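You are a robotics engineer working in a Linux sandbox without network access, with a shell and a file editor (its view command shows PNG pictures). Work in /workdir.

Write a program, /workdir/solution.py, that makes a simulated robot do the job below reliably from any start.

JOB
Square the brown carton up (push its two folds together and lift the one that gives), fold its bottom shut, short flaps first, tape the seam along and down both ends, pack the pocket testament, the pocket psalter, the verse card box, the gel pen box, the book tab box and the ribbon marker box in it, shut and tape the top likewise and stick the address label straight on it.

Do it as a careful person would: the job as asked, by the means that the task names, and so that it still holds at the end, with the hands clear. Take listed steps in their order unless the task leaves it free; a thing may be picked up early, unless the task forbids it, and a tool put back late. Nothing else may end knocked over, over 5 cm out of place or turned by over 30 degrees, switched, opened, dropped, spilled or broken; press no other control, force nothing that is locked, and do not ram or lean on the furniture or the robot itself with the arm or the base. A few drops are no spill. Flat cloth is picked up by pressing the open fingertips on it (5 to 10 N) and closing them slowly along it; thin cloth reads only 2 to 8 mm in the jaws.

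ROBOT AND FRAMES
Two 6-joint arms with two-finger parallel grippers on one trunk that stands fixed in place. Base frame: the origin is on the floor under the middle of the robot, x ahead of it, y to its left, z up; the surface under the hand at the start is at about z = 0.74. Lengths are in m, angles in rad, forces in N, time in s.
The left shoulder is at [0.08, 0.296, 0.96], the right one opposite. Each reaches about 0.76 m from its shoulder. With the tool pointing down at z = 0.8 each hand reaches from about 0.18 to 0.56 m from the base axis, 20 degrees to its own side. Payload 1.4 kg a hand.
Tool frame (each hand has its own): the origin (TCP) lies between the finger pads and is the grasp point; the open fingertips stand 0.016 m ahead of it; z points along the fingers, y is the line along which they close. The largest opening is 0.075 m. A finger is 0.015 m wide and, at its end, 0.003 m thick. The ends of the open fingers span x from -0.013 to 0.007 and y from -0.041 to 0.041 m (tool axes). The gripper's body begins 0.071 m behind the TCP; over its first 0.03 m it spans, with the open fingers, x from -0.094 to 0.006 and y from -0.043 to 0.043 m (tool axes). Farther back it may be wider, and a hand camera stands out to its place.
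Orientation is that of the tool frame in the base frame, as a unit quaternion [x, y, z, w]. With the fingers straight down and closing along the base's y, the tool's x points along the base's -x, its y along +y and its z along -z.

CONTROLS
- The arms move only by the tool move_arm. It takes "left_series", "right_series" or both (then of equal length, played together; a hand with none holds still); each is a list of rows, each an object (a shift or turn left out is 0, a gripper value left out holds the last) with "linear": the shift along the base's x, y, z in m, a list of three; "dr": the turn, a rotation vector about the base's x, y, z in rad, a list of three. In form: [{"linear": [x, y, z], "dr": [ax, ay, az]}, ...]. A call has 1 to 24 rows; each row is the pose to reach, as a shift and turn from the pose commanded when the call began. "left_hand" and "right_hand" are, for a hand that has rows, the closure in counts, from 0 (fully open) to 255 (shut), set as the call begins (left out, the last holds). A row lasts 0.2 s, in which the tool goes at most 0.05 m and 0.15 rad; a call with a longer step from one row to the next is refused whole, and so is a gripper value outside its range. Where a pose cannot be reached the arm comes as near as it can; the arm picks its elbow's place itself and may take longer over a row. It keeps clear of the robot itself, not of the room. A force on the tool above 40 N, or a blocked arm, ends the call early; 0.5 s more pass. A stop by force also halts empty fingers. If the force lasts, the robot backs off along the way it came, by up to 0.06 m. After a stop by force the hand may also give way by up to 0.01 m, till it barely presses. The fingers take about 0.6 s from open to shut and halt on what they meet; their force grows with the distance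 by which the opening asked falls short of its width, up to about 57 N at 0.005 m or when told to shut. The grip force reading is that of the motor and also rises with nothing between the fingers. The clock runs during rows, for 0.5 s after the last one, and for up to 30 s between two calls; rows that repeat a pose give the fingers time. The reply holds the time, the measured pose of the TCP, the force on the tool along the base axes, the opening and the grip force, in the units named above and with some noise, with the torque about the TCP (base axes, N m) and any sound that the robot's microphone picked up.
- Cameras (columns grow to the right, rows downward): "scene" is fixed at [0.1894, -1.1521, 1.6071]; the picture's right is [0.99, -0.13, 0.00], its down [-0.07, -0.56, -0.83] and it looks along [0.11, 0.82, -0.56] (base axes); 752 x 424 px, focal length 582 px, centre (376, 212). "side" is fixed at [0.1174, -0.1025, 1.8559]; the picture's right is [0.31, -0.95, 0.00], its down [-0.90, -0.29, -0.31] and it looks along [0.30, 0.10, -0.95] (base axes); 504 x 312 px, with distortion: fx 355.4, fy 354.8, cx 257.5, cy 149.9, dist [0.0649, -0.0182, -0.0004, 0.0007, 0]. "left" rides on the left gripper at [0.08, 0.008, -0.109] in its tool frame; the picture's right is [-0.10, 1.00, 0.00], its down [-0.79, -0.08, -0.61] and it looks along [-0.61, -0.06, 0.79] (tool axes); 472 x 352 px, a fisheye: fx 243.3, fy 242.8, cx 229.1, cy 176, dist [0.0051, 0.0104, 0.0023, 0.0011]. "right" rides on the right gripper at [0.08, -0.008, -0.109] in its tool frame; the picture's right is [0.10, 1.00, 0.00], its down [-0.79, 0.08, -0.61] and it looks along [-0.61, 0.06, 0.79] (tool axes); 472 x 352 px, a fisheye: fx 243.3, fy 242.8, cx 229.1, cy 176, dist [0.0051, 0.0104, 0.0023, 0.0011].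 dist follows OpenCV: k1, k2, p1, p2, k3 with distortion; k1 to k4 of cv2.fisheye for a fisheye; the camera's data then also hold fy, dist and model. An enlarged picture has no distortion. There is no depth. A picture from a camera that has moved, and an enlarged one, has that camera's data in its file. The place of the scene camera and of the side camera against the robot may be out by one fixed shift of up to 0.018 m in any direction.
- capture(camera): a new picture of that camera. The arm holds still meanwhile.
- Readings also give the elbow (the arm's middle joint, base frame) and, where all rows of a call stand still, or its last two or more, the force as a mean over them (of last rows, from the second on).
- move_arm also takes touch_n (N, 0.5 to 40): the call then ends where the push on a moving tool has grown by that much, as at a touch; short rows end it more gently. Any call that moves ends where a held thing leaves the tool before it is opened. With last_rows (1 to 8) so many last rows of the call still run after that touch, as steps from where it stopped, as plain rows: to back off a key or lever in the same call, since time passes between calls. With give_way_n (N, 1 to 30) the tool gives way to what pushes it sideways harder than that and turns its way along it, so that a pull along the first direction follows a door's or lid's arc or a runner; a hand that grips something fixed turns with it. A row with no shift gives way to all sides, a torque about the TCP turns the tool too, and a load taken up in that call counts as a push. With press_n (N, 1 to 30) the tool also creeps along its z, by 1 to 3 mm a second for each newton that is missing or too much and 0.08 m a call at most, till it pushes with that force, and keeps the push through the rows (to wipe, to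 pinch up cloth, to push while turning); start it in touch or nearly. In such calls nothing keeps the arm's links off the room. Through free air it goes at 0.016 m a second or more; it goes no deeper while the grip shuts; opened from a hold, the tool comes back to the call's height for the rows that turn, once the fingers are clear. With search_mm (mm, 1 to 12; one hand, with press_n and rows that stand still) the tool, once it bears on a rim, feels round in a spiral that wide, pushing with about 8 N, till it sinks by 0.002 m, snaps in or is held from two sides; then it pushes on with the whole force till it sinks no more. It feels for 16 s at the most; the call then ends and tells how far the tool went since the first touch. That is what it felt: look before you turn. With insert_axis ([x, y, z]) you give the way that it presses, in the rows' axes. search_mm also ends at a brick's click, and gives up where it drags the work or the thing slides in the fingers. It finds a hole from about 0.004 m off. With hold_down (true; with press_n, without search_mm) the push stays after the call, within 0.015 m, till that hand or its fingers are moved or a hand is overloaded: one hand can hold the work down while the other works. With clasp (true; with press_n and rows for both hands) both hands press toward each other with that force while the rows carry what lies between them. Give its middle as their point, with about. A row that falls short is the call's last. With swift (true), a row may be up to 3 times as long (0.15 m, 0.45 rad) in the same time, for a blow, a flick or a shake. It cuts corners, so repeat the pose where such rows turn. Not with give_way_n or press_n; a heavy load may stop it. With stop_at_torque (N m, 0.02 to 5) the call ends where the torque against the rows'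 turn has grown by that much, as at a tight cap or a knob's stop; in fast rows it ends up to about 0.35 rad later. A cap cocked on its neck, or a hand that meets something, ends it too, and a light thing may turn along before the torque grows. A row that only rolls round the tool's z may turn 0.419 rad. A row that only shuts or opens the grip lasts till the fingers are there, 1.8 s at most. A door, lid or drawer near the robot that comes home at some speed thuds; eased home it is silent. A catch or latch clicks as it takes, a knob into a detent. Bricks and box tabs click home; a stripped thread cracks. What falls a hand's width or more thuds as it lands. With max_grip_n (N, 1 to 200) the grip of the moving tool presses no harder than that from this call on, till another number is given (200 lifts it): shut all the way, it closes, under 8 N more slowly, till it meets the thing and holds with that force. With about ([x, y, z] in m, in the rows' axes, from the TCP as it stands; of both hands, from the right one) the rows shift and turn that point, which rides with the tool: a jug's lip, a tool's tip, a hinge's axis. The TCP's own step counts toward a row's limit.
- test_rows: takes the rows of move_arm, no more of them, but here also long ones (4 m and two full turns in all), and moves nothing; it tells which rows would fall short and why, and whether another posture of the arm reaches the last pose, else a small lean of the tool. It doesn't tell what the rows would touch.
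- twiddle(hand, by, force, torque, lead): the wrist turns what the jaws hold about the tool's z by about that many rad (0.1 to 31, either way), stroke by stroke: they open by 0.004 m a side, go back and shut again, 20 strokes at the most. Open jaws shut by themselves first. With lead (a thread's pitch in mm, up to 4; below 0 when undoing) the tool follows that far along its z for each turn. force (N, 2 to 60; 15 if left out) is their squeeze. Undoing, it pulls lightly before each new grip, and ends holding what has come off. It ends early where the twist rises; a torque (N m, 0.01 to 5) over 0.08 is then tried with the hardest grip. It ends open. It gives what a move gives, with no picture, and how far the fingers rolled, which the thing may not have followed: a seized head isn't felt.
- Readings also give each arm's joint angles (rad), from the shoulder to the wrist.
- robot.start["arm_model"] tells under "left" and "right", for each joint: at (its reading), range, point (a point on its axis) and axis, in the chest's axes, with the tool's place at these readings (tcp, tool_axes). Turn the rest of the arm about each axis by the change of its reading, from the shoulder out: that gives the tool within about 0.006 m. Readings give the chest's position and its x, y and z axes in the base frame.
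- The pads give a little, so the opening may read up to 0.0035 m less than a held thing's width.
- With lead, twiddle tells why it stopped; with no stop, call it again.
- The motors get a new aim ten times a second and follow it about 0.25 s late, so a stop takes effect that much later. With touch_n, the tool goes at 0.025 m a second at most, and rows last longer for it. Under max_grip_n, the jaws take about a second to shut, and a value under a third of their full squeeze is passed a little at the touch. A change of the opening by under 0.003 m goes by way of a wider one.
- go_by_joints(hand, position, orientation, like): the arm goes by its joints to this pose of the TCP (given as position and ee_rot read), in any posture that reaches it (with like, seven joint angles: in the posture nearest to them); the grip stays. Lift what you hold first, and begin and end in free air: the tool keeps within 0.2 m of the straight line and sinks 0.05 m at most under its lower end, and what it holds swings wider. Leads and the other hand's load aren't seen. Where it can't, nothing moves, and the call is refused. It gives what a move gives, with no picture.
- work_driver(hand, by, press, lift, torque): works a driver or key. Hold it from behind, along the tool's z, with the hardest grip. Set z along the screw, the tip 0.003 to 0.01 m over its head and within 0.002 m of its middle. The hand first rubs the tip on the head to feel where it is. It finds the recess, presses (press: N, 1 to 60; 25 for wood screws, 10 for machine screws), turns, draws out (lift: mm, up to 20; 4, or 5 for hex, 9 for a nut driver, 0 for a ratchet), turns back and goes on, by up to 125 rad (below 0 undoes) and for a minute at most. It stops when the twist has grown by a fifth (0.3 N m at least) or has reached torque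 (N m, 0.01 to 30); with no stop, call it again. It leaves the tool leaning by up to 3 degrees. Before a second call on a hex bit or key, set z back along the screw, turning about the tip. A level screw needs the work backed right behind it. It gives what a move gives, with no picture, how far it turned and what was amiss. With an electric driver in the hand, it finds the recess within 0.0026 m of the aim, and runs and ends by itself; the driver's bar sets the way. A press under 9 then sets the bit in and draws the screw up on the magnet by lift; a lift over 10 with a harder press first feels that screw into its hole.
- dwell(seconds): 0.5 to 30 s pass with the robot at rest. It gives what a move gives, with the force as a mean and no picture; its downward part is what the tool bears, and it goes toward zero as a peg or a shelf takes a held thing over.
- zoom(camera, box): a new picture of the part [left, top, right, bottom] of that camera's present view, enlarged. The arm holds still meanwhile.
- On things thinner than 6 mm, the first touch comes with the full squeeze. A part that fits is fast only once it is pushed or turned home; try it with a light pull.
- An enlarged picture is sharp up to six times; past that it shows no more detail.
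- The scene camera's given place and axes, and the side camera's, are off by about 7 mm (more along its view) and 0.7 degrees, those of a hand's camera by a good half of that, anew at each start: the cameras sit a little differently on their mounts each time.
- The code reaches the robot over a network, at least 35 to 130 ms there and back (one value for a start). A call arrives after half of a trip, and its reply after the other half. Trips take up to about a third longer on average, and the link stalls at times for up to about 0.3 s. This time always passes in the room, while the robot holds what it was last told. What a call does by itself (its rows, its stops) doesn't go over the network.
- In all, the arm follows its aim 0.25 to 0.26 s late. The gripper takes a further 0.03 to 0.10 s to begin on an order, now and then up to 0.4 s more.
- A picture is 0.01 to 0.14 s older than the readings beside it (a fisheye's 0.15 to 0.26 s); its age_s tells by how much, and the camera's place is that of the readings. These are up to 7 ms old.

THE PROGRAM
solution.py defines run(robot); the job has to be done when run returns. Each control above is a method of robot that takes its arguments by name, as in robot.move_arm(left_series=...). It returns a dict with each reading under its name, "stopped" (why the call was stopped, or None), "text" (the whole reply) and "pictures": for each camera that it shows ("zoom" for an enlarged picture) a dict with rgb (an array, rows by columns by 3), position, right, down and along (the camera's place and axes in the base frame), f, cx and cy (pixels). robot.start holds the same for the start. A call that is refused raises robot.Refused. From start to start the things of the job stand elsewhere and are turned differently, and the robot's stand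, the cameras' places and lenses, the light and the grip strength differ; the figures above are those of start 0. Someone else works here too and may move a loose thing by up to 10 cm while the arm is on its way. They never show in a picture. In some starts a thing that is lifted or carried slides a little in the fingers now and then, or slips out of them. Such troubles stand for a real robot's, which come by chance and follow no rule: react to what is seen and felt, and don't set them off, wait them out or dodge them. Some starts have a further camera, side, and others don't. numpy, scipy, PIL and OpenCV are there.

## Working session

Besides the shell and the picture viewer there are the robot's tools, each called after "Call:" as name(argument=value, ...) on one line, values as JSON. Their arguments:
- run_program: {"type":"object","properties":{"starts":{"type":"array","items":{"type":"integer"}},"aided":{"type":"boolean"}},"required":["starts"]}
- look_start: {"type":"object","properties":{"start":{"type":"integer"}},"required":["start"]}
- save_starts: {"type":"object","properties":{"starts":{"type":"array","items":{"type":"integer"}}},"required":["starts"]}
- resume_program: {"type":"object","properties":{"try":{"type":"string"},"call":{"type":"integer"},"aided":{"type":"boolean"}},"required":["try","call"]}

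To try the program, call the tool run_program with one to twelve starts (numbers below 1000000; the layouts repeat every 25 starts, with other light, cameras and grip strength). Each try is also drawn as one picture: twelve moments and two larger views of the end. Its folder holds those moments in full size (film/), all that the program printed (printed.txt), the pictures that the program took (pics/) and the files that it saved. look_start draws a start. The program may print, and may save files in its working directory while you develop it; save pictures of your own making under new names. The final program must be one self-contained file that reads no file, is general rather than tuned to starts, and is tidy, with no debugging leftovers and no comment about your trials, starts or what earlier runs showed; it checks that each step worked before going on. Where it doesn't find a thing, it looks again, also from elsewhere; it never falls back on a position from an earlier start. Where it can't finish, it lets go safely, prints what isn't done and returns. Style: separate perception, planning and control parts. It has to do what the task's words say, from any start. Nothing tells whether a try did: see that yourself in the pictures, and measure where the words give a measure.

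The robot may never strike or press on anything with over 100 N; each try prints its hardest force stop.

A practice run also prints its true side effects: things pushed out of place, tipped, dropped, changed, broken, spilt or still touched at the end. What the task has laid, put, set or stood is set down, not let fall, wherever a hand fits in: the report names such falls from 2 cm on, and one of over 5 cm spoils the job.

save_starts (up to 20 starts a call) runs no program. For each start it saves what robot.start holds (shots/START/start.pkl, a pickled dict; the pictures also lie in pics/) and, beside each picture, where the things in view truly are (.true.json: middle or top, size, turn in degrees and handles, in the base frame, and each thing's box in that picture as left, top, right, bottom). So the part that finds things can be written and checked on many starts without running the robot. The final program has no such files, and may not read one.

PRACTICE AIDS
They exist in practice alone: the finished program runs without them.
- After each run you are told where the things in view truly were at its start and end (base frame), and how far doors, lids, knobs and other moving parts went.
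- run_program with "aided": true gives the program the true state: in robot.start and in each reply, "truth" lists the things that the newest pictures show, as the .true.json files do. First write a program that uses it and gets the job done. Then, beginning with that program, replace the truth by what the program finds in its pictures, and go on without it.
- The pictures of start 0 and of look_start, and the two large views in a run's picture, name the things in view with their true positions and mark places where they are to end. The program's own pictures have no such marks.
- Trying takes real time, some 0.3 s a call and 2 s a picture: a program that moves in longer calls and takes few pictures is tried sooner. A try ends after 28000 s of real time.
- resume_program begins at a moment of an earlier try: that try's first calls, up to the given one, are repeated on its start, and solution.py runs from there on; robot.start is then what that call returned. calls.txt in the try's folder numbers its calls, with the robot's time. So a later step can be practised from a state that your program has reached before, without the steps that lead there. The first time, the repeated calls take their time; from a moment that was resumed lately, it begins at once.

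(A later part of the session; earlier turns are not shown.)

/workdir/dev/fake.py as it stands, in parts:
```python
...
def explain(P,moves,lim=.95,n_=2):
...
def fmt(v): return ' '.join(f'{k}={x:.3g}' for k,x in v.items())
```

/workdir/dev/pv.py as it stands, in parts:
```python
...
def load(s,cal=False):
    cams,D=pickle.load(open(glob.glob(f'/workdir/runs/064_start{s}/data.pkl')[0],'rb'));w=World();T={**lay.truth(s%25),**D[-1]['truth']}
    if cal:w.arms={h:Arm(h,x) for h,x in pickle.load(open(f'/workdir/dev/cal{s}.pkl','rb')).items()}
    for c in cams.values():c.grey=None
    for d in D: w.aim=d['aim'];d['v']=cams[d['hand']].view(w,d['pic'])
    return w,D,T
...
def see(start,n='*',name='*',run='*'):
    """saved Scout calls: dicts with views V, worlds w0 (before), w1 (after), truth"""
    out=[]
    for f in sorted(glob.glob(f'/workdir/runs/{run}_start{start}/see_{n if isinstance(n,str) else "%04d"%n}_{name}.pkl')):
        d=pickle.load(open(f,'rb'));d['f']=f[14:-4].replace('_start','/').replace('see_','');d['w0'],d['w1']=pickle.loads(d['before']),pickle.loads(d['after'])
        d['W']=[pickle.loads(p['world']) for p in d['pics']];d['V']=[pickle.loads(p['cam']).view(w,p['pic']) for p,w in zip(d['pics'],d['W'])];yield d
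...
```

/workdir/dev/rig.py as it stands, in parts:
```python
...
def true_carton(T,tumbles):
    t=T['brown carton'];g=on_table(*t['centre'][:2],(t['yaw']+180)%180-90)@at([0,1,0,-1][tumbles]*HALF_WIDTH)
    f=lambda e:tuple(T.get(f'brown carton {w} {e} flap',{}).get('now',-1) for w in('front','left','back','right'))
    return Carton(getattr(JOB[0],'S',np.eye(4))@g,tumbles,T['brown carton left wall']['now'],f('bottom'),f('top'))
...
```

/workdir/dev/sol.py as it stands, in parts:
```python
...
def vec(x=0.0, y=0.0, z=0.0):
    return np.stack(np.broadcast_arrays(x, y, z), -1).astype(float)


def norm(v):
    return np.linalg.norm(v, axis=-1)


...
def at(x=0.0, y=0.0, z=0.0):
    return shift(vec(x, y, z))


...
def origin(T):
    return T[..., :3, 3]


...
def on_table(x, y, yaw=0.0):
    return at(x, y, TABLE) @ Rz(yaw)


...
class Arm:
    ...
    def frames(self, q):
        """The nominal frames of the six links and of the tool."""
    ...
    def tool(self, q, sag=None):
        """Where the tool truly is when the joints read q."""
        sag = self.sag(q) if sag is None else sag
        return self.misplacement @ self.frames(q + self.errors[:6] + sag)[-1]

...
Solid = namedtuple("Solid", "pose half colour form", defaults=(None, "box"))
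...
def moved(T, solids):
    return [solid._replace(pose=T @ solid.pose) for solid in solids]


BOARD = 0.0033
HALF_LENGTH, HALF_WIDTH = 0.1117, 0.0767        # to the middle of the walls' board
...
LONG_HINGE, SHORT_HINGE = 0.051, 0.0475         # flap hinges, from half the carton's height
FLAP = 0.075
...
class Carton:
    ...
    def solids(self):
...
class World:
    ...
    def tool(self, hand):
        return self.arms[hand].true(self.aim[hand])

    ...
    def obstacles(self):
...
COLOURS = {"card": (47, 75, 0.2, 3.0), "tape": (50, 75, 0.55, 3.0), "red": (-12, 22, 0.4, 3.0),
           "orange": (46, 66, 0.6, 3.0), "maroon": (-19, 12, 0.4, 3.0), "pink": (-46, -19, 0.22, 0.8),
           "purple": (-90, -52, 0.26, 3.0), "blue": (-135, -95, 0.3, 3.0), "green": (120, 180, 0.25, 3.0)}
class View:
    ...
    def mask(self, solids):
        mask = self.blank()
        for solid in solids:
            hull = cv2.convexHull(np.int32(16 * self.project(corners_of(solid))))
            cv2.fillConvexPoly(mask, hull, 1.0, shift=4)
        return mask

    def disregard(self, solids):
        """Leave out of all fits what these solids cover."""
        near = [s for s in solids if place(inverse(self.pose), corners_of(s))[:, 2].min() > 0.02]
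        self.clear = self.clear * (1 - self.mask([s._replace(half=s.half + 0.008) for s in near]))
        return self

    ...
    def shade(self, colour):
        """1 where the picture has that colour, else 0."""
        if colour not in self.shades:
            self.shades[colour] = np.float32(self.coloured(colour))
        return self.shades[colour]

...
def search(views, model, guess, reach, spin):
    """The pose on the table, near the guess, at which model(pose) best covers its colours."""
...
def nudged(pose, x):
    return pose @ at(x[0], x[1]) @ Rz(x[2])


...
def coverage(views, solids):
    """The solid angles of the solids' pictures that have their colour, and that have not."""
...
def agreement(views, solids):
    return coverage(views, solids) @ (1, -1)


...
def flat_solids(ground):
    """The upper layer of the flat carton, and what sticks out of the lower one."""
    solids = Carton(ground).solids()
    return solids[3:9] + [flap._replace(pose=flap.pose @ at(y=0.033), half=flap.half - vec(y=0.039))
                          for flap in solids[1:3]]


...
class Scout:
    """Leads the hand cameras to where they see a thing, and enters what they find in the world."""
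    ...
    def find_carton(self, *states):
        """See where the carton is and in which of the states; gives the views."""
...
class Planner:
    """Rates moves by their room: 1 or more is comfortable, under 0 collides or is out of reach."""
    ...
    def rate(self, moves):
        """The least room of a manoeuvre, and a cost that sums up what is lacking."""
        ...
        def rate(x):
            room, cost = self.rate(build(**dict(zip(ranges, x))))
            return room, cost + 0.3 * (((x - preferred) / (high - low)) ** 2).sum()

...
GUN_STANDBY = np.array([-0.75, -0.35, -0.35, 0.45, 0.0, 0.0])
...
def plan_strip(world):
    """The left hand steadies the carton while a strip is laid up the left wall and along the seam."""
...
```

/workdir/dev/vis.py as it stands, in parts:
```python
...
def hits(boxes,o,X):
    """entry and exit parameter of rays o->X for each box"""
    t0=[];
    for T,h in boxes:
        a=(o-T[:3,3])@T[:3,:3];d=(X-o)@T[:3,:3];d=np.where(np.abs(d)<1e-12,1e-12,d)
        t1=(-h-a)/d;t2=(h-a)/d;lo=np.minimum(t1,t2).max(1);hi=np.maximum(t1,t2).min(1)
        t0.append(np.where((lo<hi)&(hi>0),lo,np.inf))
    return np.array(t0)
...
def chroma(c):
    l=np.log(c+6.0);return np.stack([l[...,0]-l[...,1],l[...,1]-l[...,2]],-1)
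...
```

View /workdir/view/a.png

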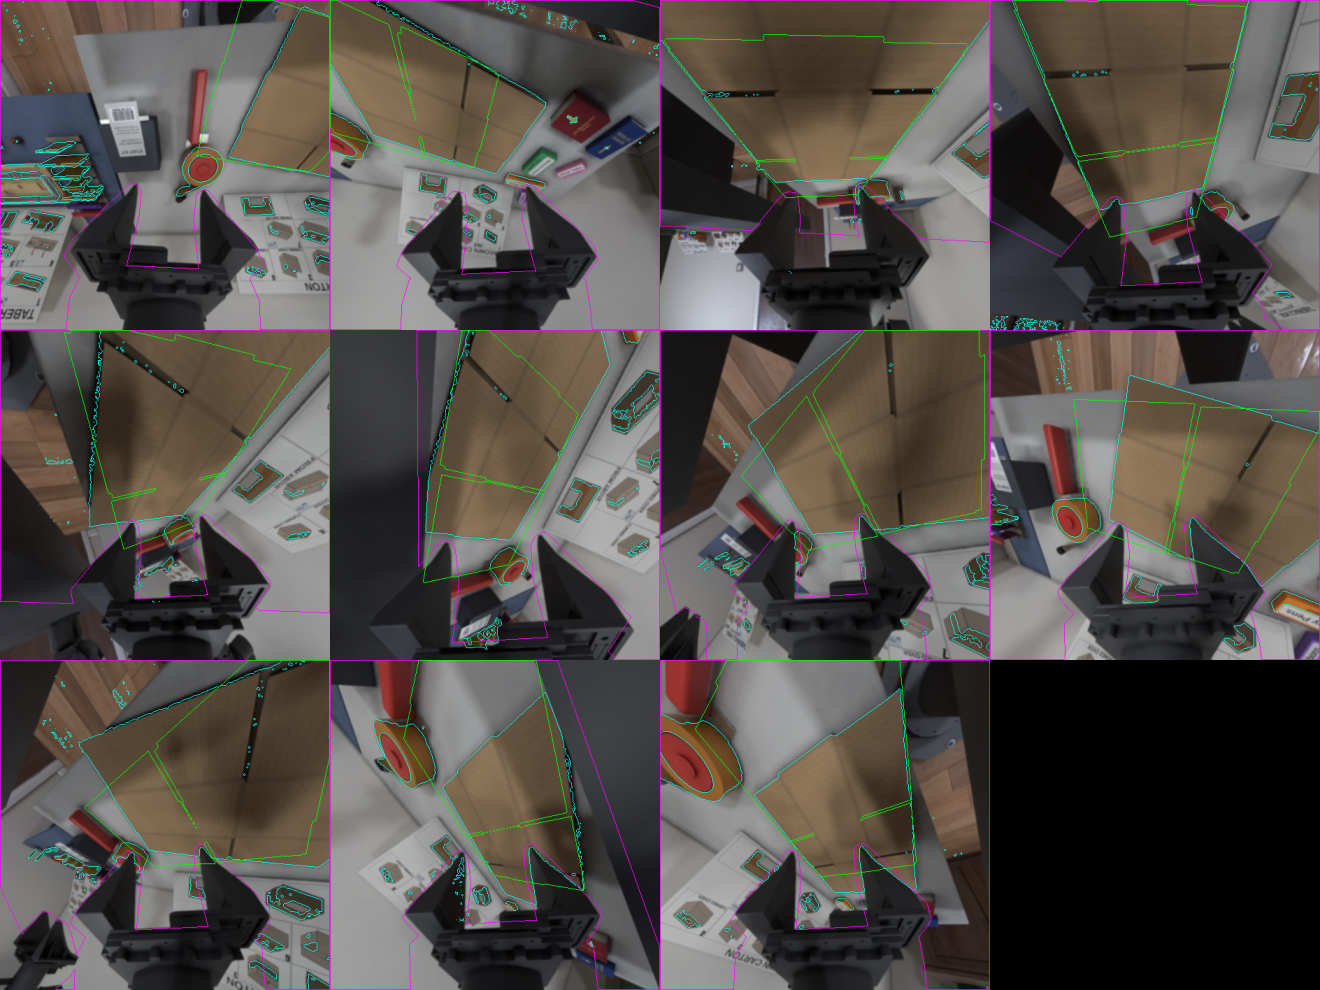

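```bash
cd /workdir && cat > /tmp/a.py <<'E'
from pv import *
import sol
d=next(see(315,68,run='078'));w=d['w1'];V=d['V']
for v in V[:4]:
    m=v.mask(flat_solids(on_table(.36,.15,-13)))*v.clear>0;c=v.chroma[m];print(v.grey.round(2),v.shade('card')[m].mean().round(2),np.percentile(norm(c),[10,50,90]).round(2),np.percentile(np.degrees(np.arctan2(c[:,1],c[:,0])),[10,50,90]).round())
for y in(.05,.08,.11,.14,.17):print(y,coverage(V[:2],flat_solids(on_table(.36,y,-12))))
print(COLOURS)
E
tools/py /tmp/a.py; sed -n '/^def grey/,/^class View/p' src/40_perception.py
```

```text
[0.05 0.01] 0.96 [0.31 0.32 0.33] [53. 55. 56.]
[ 0.01 -0.01] 0.93 [0.28 0.32 0.33] [54. 55. 57.]
[ 0.01 -0.02] 0.96 [0.32 0.33 0.37] [54. 55. 57.]
[ 0.01 -0.01] 0.93 [0.3  0.32 0.34] [52. 54. 56.]
0.05 [1.538 0.552]
0.08 [1.674 0.419]
0.11 [1.784 0.29 ]
0.14 [1.861 0.164]
0.17 [1.787 0.161]
{'card': (47, 75, 0.2, 3.0), 'tape': (50, 75, 0.55, 3.0), 'red': (-12, 22, 0.4, 3.0), 'orange': (46, 66, 0.6, 3.0), 'maroon': (-19, 12, 0.4, 3.0), 'pink': (-46, -19, 0.22, 0.8), 'purple': (-90, -52, 0.26, 3.0), 'blue': (-135, -95, 0.3, 3.0), 'green': (120, 180, 0.25, 3.0)}
def grey_of(chroma, light, guess):
    """The colour cast: the chroma of the table, which is bluer than all the card and wood."""
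    samples = chroma[light > np.median(light)][::7]
    if guess is None:
        warmth = samples.sum(1)
        guess = np.median(samples[warmth < np.percentile(warmth, 40)], 0)
    for reach in (0.15, 0.1, 0.07, 0.05):
        near = samples[norm(samples - guess) < reach]
        guess = near.mean(0) if len(near) > 200 else guess
    return guess


# Hue (degrees) and saturation ranges in the plane of log(red / green) and log(green / blue).
COLOURS = {"card": (47, 75, 0.2, 3.0), "tape": (50, 75, 0.55, 3.0), "red": (-12, 22, 0.4, 3.0),
           "orange": (46, 66, 0.6, 3.0), "maroon": (-19, 12, 0.4, 3.0), "pink": (-46, -19, 0.22, 0.8),
           "purple": (-90, -52, 0.26, 3.0), "blue": (-135, -95, 0.3, 3.0), "green": (120, 180, 0.25, 3.0)}


class View:
```

```bash
cd /workdir && tools/ed <<'E'
sub('42','''def calibrate(views, guess):''','''def flat_slab(ground):
    """The flat carton as one piece."""
    return [Solid(ground @ at(0, -HALF_WIDTH, BOARD), vec(LONG_HINGE + FLAP, HALF_LENGTH + HALF_WIDTH, BOARD), "card")]


def calibrate(views, guess):''')
sub('42','search([view], flat_solids, guess, 0.07, 15)','search([view], flat_slab, guess, 0.07, 15)')
sub('45','search(wide, flat_solids,','search(wide, flat_slab,')
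E
cat > /tmp/a.py <<'E'
from pv import *
import sol
for run,ss in(('078',(300,301,302,305,307,309,312,313,315,317,321,322)),('066',(217,))):
  for s in ss:
    d=next(see(s,name='calibrate',run=run));w=d['w1'];V=d['V']
    g=search(V[:2],flat_slab,on_table(.41,.03),.2,40);g0=search(V[:2],flat_solids,on_table(.41,.03),.2,40);t=np.array(d['truth'].get('brown carton',dict(centre=[.37,.144]))['centre'][:2])
    gs=np.array([origin(search([v],flat_slab,g,.07,15))[:2] for v in V[2:]])
    print(s,((origin(g0)[:2]-t)*1e3).round(),((origin(g)[:2]-t)*1e3).round(),'worst',np.sort(norm(gs-t)*1e3)[-3:].round(),end=' ')
    if s in(315,217):
        a,G,q=calibrate(V[2:],g);print(origin(G),np.median(q),q.min(),end='')
    print()
E
tools/py /tmp/a.py
```

```text
300 [ 3. -3.] [ 5. -2.] worst [55. 56. 69.] 
301 [ 14. -30.] [ 22. -39.] worst [93. 95. 96.] 
302 [ -1. -73.] [ 33. -65.] worst [133. 141. 157.] 
305 [ -1. -16.] [ -7. -16.] worst [55. 83. 94.] 
307 [ 16. -28.] [ 12. -31.] worst [ 97.  99. 105.] 
309 [ -4. -20.] [ 19. -30.] worst [66. 86. 91.] 
312 [-11.   2.] [  42. -106.] worst [142. 166. 174.] 
313 [ 1. 21.] [117.  -0.] worst [143. 151. 159.] 
315 [-18. -86.] [-2. 41.] worst [35. 44. 50.] [0.363 0.145 0.74 ] 0.7764415664508171 0.553072625698324
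317 [ 29. -20.] [ 24. -61.] worst [82. 88. 97.] 
321 [ 15. -14.] [  27. -130.] worst [142. 143. 171.] 
322 [-13. -28.] [-17. -35.] worst [ 80. 100. 116.] Traceback (most recent call last):
  File "/tmp/a.py", line 5, in <module>
    d=next(see(s,name='calibrate',run=run));w=d['w1'];V=d['V']
StopIteration
```

```bash
cd /workdir && tools/ed <<'E'
cut('42','def flat_slab','def calibrate','''def settle(views, ground):
    """Nudge the flat carton's pose for as long as it then covers its colour better."""
    best = agreement(views, flat_solids(ground))
    for step in (0.04, 0.04, 0.02, 0.02, 0.01, 0.01, 0.005):
        for x in step * np.array([(1, 0, 0), (-1, 0, 0), (0, 1, 0), (0, -1, 0), (0, 0, 300), (0, 0, -300)]):
            while (score := agreement(views, flat_solids(nudged(ground, x)))) > best:
                best, ground = score, nudged(ground, x)
    return ground


''')
sub('42','search([view], flat_slab, guess, 0.07, 15)','settle([view], guess)')
sub('45','search(wide, flat_slab, on_table(0.41, 0.03), 0.2, 40)','settle(wide, search(wide, flat_solids, on_table(0.41, 0.03), 0.2, 40))')
E
cat > /tmp/a.py <<'E'
from pv import *
import sol,time
for run,ss in(('078',(300,301,302,305,307,309,312,313,315,317,321,322)),('*',(217,))):
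  for s in ss:
   for d in list(see(s,name='calibrate',run=run))[:1]:
    w=d['w1'];V=d['V']
    g=settle(V[:2],search(V[:2],flat_solids,on_table(.41,.03),.2,40));t=np.array(d['truth'].get('brown carton',dict(centre=[.37,.144]))['centre'][:2]);t0=time.time()
    gs=np.array([origin(settle([v],g))[:2] for v in V[2:]])
    print(s,((origin(g)[:2]-t)*1e3).round(),'worst',np.sort(norm(gs-t)*1e3)[-3:].round(),'%.0fs'%(time.time()-t0),end=' ')
    a,G,q=calibrate(V[2:],g);print(((origin(G)-origin(w.carton.ground))*1e3).round() if w.carton else '',np.median(q).round(2),q.min().round(2))
E
tools/py /tmp/a.py
```

```text
300 [ 3. -3.] worst [20. 23. 33.] 1s [ 0. -0.  0.] 0.8 0.61
301 [ 10. -15.] worst [35. 36. 50.] 1s [ 0. -0.  0.] 0.78 0.66
302 [ -7. -29.] worst [48. 49. 81.] 1s [-1.  1.  0.] 0.67 0.43
305 [-5. -2.] worst [26. 35. 52.] 1s [-0.  0.  0.] 0.68 0.59
307 [  2. -12.] worst [28. 33. 72.] 1s [0. 1. 0.] 0.7 0.61
309 [-2.  0.] worst [23. 24. 31.] 1s [0. 0. 0.] 0.79 0.51
312 [-16.   1.] worst [39. 69. 92.] 1s [-0. -0.  0.] 0.76 0.61
313 [-24.  24.] worst [28. 31. 57.] 1s [-0.  0.  0.] 0.8 0.66
315 [-4.  3.] worst [37. 41. 48.] 1s [ 3. 18.  0.] 0.78 0.56
317 [ 16. -14.] worst [30. 52. 74.] 1s [-0.  0.  0.] 0.75 0.62
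321 [ 10. -19.] worst [29. 30. 52.] 1s [-0. -0.  0.] 0.75 0.64
322 [-26.  -8.] worst [36. 38. 87.] 1s [-0.  0.  0.] 0.73 0.52
```

```bash
cd /workdir && tools/ed <<'E'
sub('45','''            carton, quality = max(fits, key=lambda fit: agreement(views, fit[0].solids()))
''','''            fits += [(replace(carton, bottom=state.bottom, top=state.top), quality)
                     for (carton, quality), state in zip(fits, states)]
            # Brown things behind the carton must not pass for a flap, so misses count more than hits.
            carton, quality = max(fits, key=lambda fit: coverage(views, fit[0].solids()) @ (1, -3))
''')
E
cat > /tmp/a.py <<'E'
from pv import *
import sol,time,rig
bad=n=0
for s in(300,301,302,305,307,321):
  for d in see(s,name='find_carton',run='078'):
    if len(d['V'])<2 or not d['w1'].carton.tumbles%2 or not d['args']:continue
    w=d['W'][-1];V=d['V'][-2:]
    others=[x for name,g in w.obstacles().items() if name in("gun",*w.items) for x in g]+[x for h,l in w.load.items() for x in moved(w.tool(h),l)]
    V=[v.disregard(others) for v in V];S=Scout.__new__(Scout);S.world=w;S.carton_views=lambda:V
    try:S.find_carton(*d['args'])
    except Setback as e:print(d['f'],e);continue
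    t=rig.true_carton(d['truth'],w.carton.tumbles);print(d['f'][4:12],rig.cs(w.carton)[3:],'|',rig.cs(t)[3:],end=' ;; ')
E
tools/py /tmp/a.py; cat > /tmp/b.py <<'E'
from pv import *
d=next(see(300,238,run='078'));w=d['w1'];w.aim['right']=w.arms['right'].frames(GUN_STANDBY)[-1]
print(w.zone,w.arms['left'].errors[:9].round(3))
p=plan_strip(w);print(p.room,fmt(p.values),explain(Planner(w),p.moves,.5))
E
tools/py /tmp/b.py
```

```text
300/0147 w88 2/-2/-6/1 | w88 0/0/0/-0 ;; 300/0169 w88 54/48/86/85 | w88 52/52/90/90 ;; 300/0231 w88 89/91/82/84 | w88 90/90/90/90 ;; 301/0171 w89 0/0/0/0 | w88 1/0/0/-0 ;; 301/0193 w88 53/48/86/82 | w88 52/52/90/91 ;; 301/0248 w89 90/90/90/90 | w88 90/90/90/91 ;; 301/0298 w89 90/90/90/90 | w88 90/90/90/91 ;; 301/0348 w88 87/91/82/78 | w88 90/90/90/91 ;; 301/0373 w88 87/89/81/82 | w88 90/90/90/90 ;; 302/0197 w94 0/0/0/0 | w94 0/0/0/-0 ;; 302/0219 w92 54/50/86/81 | w92 52/52/92/90 ;; 302/0272 w92 55/92/84/80 | w91 53/53/92/90 ;; 302/0316 w92 89/91/85/81 | w91 90/90/92/91 ;; 302/0363 w92 89/90/85/81 | w91 90/90/92/91 ;; 302/0414 w92 90/90/90/90 | w91 90/90/92/90 ;; 302/0489 w91 0/0/0/0 | w91 1/0/1/-0 ;; 302/0702 w92 57/49/83/84 | w91 53/52/88/88 ;; 302/0755 w91 90/90/90/90 | w91 90/90/90/90 ;; 302/0801 w91 90/90/90/90 | w91 90/90/90/90 ;; 305/0149 w89 0/0/0/0 | w90 0/-0/-0/-0 ;; 305/0171 w88 55/48/86/84 | w88 52/52/93/90 ;; 305/0224 w89 90/90/90/90 | w88 90/90/93/91 ;; 305/0268 w89 91/91/81/83 | w88 90/90/93/91 ;; 305/0312 w89 91/90/83/84 | w88 90/90/93/91 ;; 307/0178 w88 0/0/0/0 | w88 1/0/0/-0 ;; 307/0200 w87 53/50/81/85 | w87 52/52/91/91 ;; 307/0253 w88 90/90/90/90 | w88 90/90/91/91 ;; 307/0298 w89 90/90/90/90 | w88 90/90/91/90 ;; 307/0371 w87 1/-0/-1/1 | w88 1/0/-0/1 ;; 307/0562 w87 55/49/86/79 | w88 53/52/92/89 ;; 307/0615 w86 90/89/88/82 | w87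 90/90/92/90 ;; 307/0652 w87 90/90/90/90 | w87 90/90/92/90 ;; 307/0696 w87 90/90/90/90 | w88 90/90/92/90 ;; 307/0732 w87 90/90/90/90 | w88 90/90/92/90 ;; 321/0213 w88 0/0/0/0 | w88 1/0/1/-0 ;; 321/0235 w88 54/50/86/84 | w88 52/52/93/89 ;; 321/0292 w88 89/91/83/85 | w88 90/90/93/90 ;; (np.float64(0.26288679273923965), np.float64(0.38288679273923965), np.float64(-0.03428291251000437), np.float64(0.05571708748999563)) [ 0.016  0.006  0.007  0.041  0.066 -0.011  0.004  0.005  0.   ]
-0.7547584202159652 hold_y=-0.02 hold_yaw=-27.5 hold_lean=72 tilt=9.31 run_tilt=31 hold:l.free[1]=-0.75(cam/stand) near:arms[2]=0.40
```

```bash
cd /workdir && grep -h 'plan strip ' runs/078*/log.txt | cut -c1-150 | sort -u | sed 's/hold_//g'; cat > /tmp/b.py <<'E'
from pv import *
d=next(see(300,238,run='078'));w=d['w1'];w.aim['right']=w.arms['right'].frames(GUN_STANDBY)[-1]
B=[]
def t(s,b,*a,**k):B.append((b,k))
old=Planner.tune;Planner.tune=t;plan_strip(w);Planner.tune=old;b,k=B[0];P=Planner(w)
for lean in(35,45,55,65,72):
  print(lean,end=': ')
  for y,yaw in((.07,-55),(.07,-30),(.07,0),(0,-55),(0,-30),(0,0),(-.06,-30)):
    m=b(y,yaw,lean,10,40);r=P.rate(m)[0];print('%.2f'%r,explain(P,m,r+.01,1).split('[')[0],end=' | ')
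  print()
E
tools/py /tmp/b.py;  f(){ W=200 tools/log '' $1 078 | sed -n "/== step $2 /,/== step $(($2+1))/p" | sed 's/left_/l/g; s/right_/r/g'; }; f 302 4 | grep -E 'tack\.|strip' | sed 's/ |.*t90//; s/ [lr]:e\[[^]]*\]//g' | sed -n '1,20p;42,66p' | cut -c1-110
```

```text
 plan strip -0.01 6.4s y=0.075 yaw=-60 lean=72 tilt=13 run_tilt=44.8 hold:l.free[1]=-0.01(cam/stand)
 plan strip -0.20 6.4s y=0.0543 yaw=-0.299 lean=64.6 tilt=12.2 run_tilt=33.7 hold:l.free[1]=-0.20(cam/stand)
 plan strip -0.23 6.9s y=0.0426 yaw=-2.48 lean=63.6 tilt=9.19 run_tilt=52.5 hold:l.free[1]=-0.23(cam/stand)
 plan strip -0.25 6.4s y=0.0485 yaw=-0.744 lean=64 tilt=10.4 run_tilt=44.6 hold:l.free[1]=-0.25(cam/stand)
 plan strip -0.75 6.2s y=-0.02 yaw=-27.5 lean=72 tilt=9.22 run_tilt=31 hold:l.free[1]=-0.75(cam/stand)
 plan strip -0.75 6.6s y=-0.02 yaw=-27.5 lean=72 tilt=9.22 run_tilt=31 hold:l.free[1]=-0.75(cam/stand)
 plan strip -0.75 7.1s y=-0.02 yaw=-27.5 lean=72 tilt=9.31 run_tilt=31 hold:l.free[1]=-0.75(cam/stand)
 plan strip 0.28 7.6s y=0.0477 yaw=-49.2 lean=72 tilt=7.73 run_tilt=42.6 press:arms[0]=0.28 roll 0:arms[0]=0.28
 plan strip 0.46 6.5s y=0.075 yaw=-49.2 lean=72 tilt=13 run_tilt=45.1 near:arms[2]=0.46
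 plan strip 0.51 6.0s y=0.075 yaw=-53.8 lean=72 tilt=13 run_tilt=44.9 near:arms[2]=0.53 press:arms[0]=0.51
 plan strip 0.52 6.2s y=0.075 yaw=-49.9 lean=72 tilt=13 run_tilt=45.6 near:arms[2]=0.52 press:arms[0]=0.56
35: -0.78 crest:arms | -1.06 touch:arms | -1.09 near:arms | -0.84 crest:arms | -0.79 near:arms | -0.82 set:arms | -0.88 set:arms | 
45: -0.53 crest:arms | -0.97 set:arms | -0.90 touch:arms | -0.91 crest:arms | -0.96 press:arms | -0.69 roll 1:arms | -0.63 roll 1:arms | 
55: -0.95 near:arms | -0.92 set:arms | -0.58 press:arms | -0.95 near:arms | -0.49 set:arms | -0.69 roll 1:arms | -0.70 press:arms | 
65: -0.29 near:arms | -0.59 hold:l.free | -0.25 hold:l.free | -0.67 meet:arms | -0.66 hold:l.free | -0.33 hold:l.free | -0.60 hold:l.free | 
72: -0.16 hold:l.free | -1.37 hold:l.free | -1.37 hold:l.free | -0.21 set:arms | -0.80 hold:l.free | -1.43 hold:l.free | -0.45 hold:l.free | 
 #243 tack.hold F[-1 2 25] ROLL[23 -593 290] t-26 d[3 0 -2]
 #245 tack.near F[3 0 0] ROLL[2 -3 61] t45 d[-4 1 -2]
 #246 tack.touch F[0 0 3] ROLL[0 -3 12] t45 d[-3 2 0]
 #247 tack.press F[0 -2 7] ROLL[-4 -6 5] t44 d[-1 2 6]
 #248 tack.roll 0 F[1 0 11] ROLL[-2 -2 2] t45 d[-3 2 8] lb=93
 #249 tack.roll 1 F[1 0 8] ROLL[-10 -24 5] t47 d[-3 4 4] lb=93
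 #250 tack.roll 2 F[-1 3 3] ROLL[-14 -57 6] t47 d[-3 4 4] lb=93
 #251 tack.roll 3 F[-3 3 2] ROLL[-13 -94 6] t47 d[-3 5 3] lb=93
 #252 tack.over F[-1 2 -6] ROLL[3 -140 11] t56 d[-1 1 -1] lb=93
 #253 tack.hover F[-6 4 -4] ROLL[2 -140 11] t56 d[-1 0 -1] bb=53 fb=53
 plan strip_end .93 6.6s lean=56.2 depth=0.03 tilt=56.9 
 #256 strip_end.round F[-1 0 -1] F[2 2 2] ROLL[1 -140 -18] t57 d[-1 1 -1] bb=53 fb=53
 #257 strip_end.near F[4 -5 -1] F[1 2 3] ROLL[1 -130 -21] t56 d[-2 0 -2] bb=53 fb=53
 #258 strip_end.meet F[1 -4 -3] F[3 2 1] ROLL[0 -128 -21] t56 d[0 -2 -3] bb=53 fb=53
 #259 strip_end.set F[-1 1 -7] F[1 5 2] ROLL[-3 -126 -14] t57 d[0 -2 -4] R bb=53 fb=53
 #260 strip_end.press F[1 -8 -4] F[-5 6 1] ROLL[-5 -123 -10] t57 d[0 -4 -6] bb=53 fb=53
 #261 strip_end.down F[-2 -9 -1] F[-4 7 2] ROLL[-3 -122 -51] t56 d[1 -4 -5] R bb=53 fb=53
 #262 strip_end.cut F[-2 -12 -3] F[3 12 2] ROLL[38 -146 -41] t30 d[1 -6 -4] bb=56 fb=55
 #263 strip_end.off F[-3 3 -8] F[-5 -2 1] ROLL[5 -169 -50] t35 d[-1 0 -3] bb=53 fb=53
 #264 strip_end.up F[-1 3 -6] ROLL[4 -162 29] t44 d[-1 0 -3] bb=53 fb=53
 #329 strip.hold F[1 0 21] ROLL[30 -583 283] t-22 d[3 -1 -1]
 #331 strip.near F[-3 -5 -6] ROLL[-1 147 -43] t11 d[-8 1 -3]
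 #332 strip.meet F[2 11 0] ROLL[2 125 -45] t11 d[-9 6 -3]
 #333 strip.set F[2 8 -1] ROLL[2 120 -43] t10 d[-9 8 -2]
 #334 strip.up F[-1 -1 -10] ROLL[4 118 -6] t11 d[-9 9 -1]
 #335 strip.crest F[3 8 3] ROLL[0 104 21] t10 d[-9 4 -3]
 #336 strip.touch F[1 4 4] ROLL[2 105 14] t11 d[-7 4 -2]
 #337 strip.press F[1 3 12] ROLL[-2 101 12] t10 d[-7 4 1]
 #338 strip.roll 0 F[0 1 14] ROLL[-1 102 11] t10 d[-7 4 1]
 #339 strip.roll 1 F[3 10 3] ROLL[-17 70 9] t27 d[-1 10 3] rb=93
 #340 strip.roll 2 F[0 3 6] ROLL[-14 -24 4] t35 d[1 8 5] rb=93
 #341 strip.roll 3 F[1 4 2] ROLL[-12 -95 6] t47 d[-1 7 3] rb=93
 #342 strip.over F[-1 4 -6] ROLL[2 -139 11] t57 d[1 3 -3] rb=93
 #343 strip.hover F[1 -2 -2] ROLL[2 -139 11] t57 d[0 3 -3] rb=93
 plan strip_end .89 7.1s lean=57.1 depth=0.03 tilt=57 hover:l.free[0]=0.89(finger/carton)
 #347 strip_end.round F[1 0 -1] F[0 2 3] ROLL[0 -139 -19] t57 d[1 2 -3]
 #348 strip_end.near F[2 -4 -2] F[-1 2 3] ROLL[1 -130 -21] t56 d[1 1 -2]
 #349 strip_end.meet F[0 -2 -3] F[-4 2 0] ROLL[0 -128 -21] t56 d[2 0 -4]
 #350 strip_end.set F[1 -6 -6] F[3 4 -1] ROLL[-2 -127 -14] t57 d[2 -2 -5] R
 #351 strip_end.press F[0 -6 -3] F[-2 6 -2] ROLL[-4 -124 -12] t57 d[3 -3 -6]
 #352 strip_end.down F[-1 -8 -2] F[0 6 0] ROLL[-3 -123 -52] t57 d[3 -2 -6] R
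 #353 strip_end.cut F[1 -8 -4] F[1 6 0] ROLL[17 -126 -46] t32 d[2 -4 -5] S
 #354 strip_end.off F[-2 2 -7] F[2 -2 -1] ROLL[2 -168 -51] t35 d[2 1 -4]
 #355 strip_end.up F[-2 4 -8] ROLL[3 -166 30] t44 d[2 1 -5]
 plan strip -0.23 6.9s hold_y=0.0426 hold_yaw=-2.48 hold_lean=63.6 tilt=9.19 run_tilt=52.5 hold:l.free[1]=-0.2
```

```bash
cd /workdir && wc -l src/*.py
```

```text
    30 src/00_head.py
   124 src/10_geometry.py
   142 src/20_arm.py
   185 src/30_things.py
   153 src/40_perception.py
   236 src/42_fitting.py
   194 src/45_scout.py
   201 src/50_planning.py
   293 src/52_plan_carton.py
   167 src/54_plan_tape.py
   176 src/56_plan_goods.py
   128 src/60_control.py
   321 src/70_job.py
  2350 total
```

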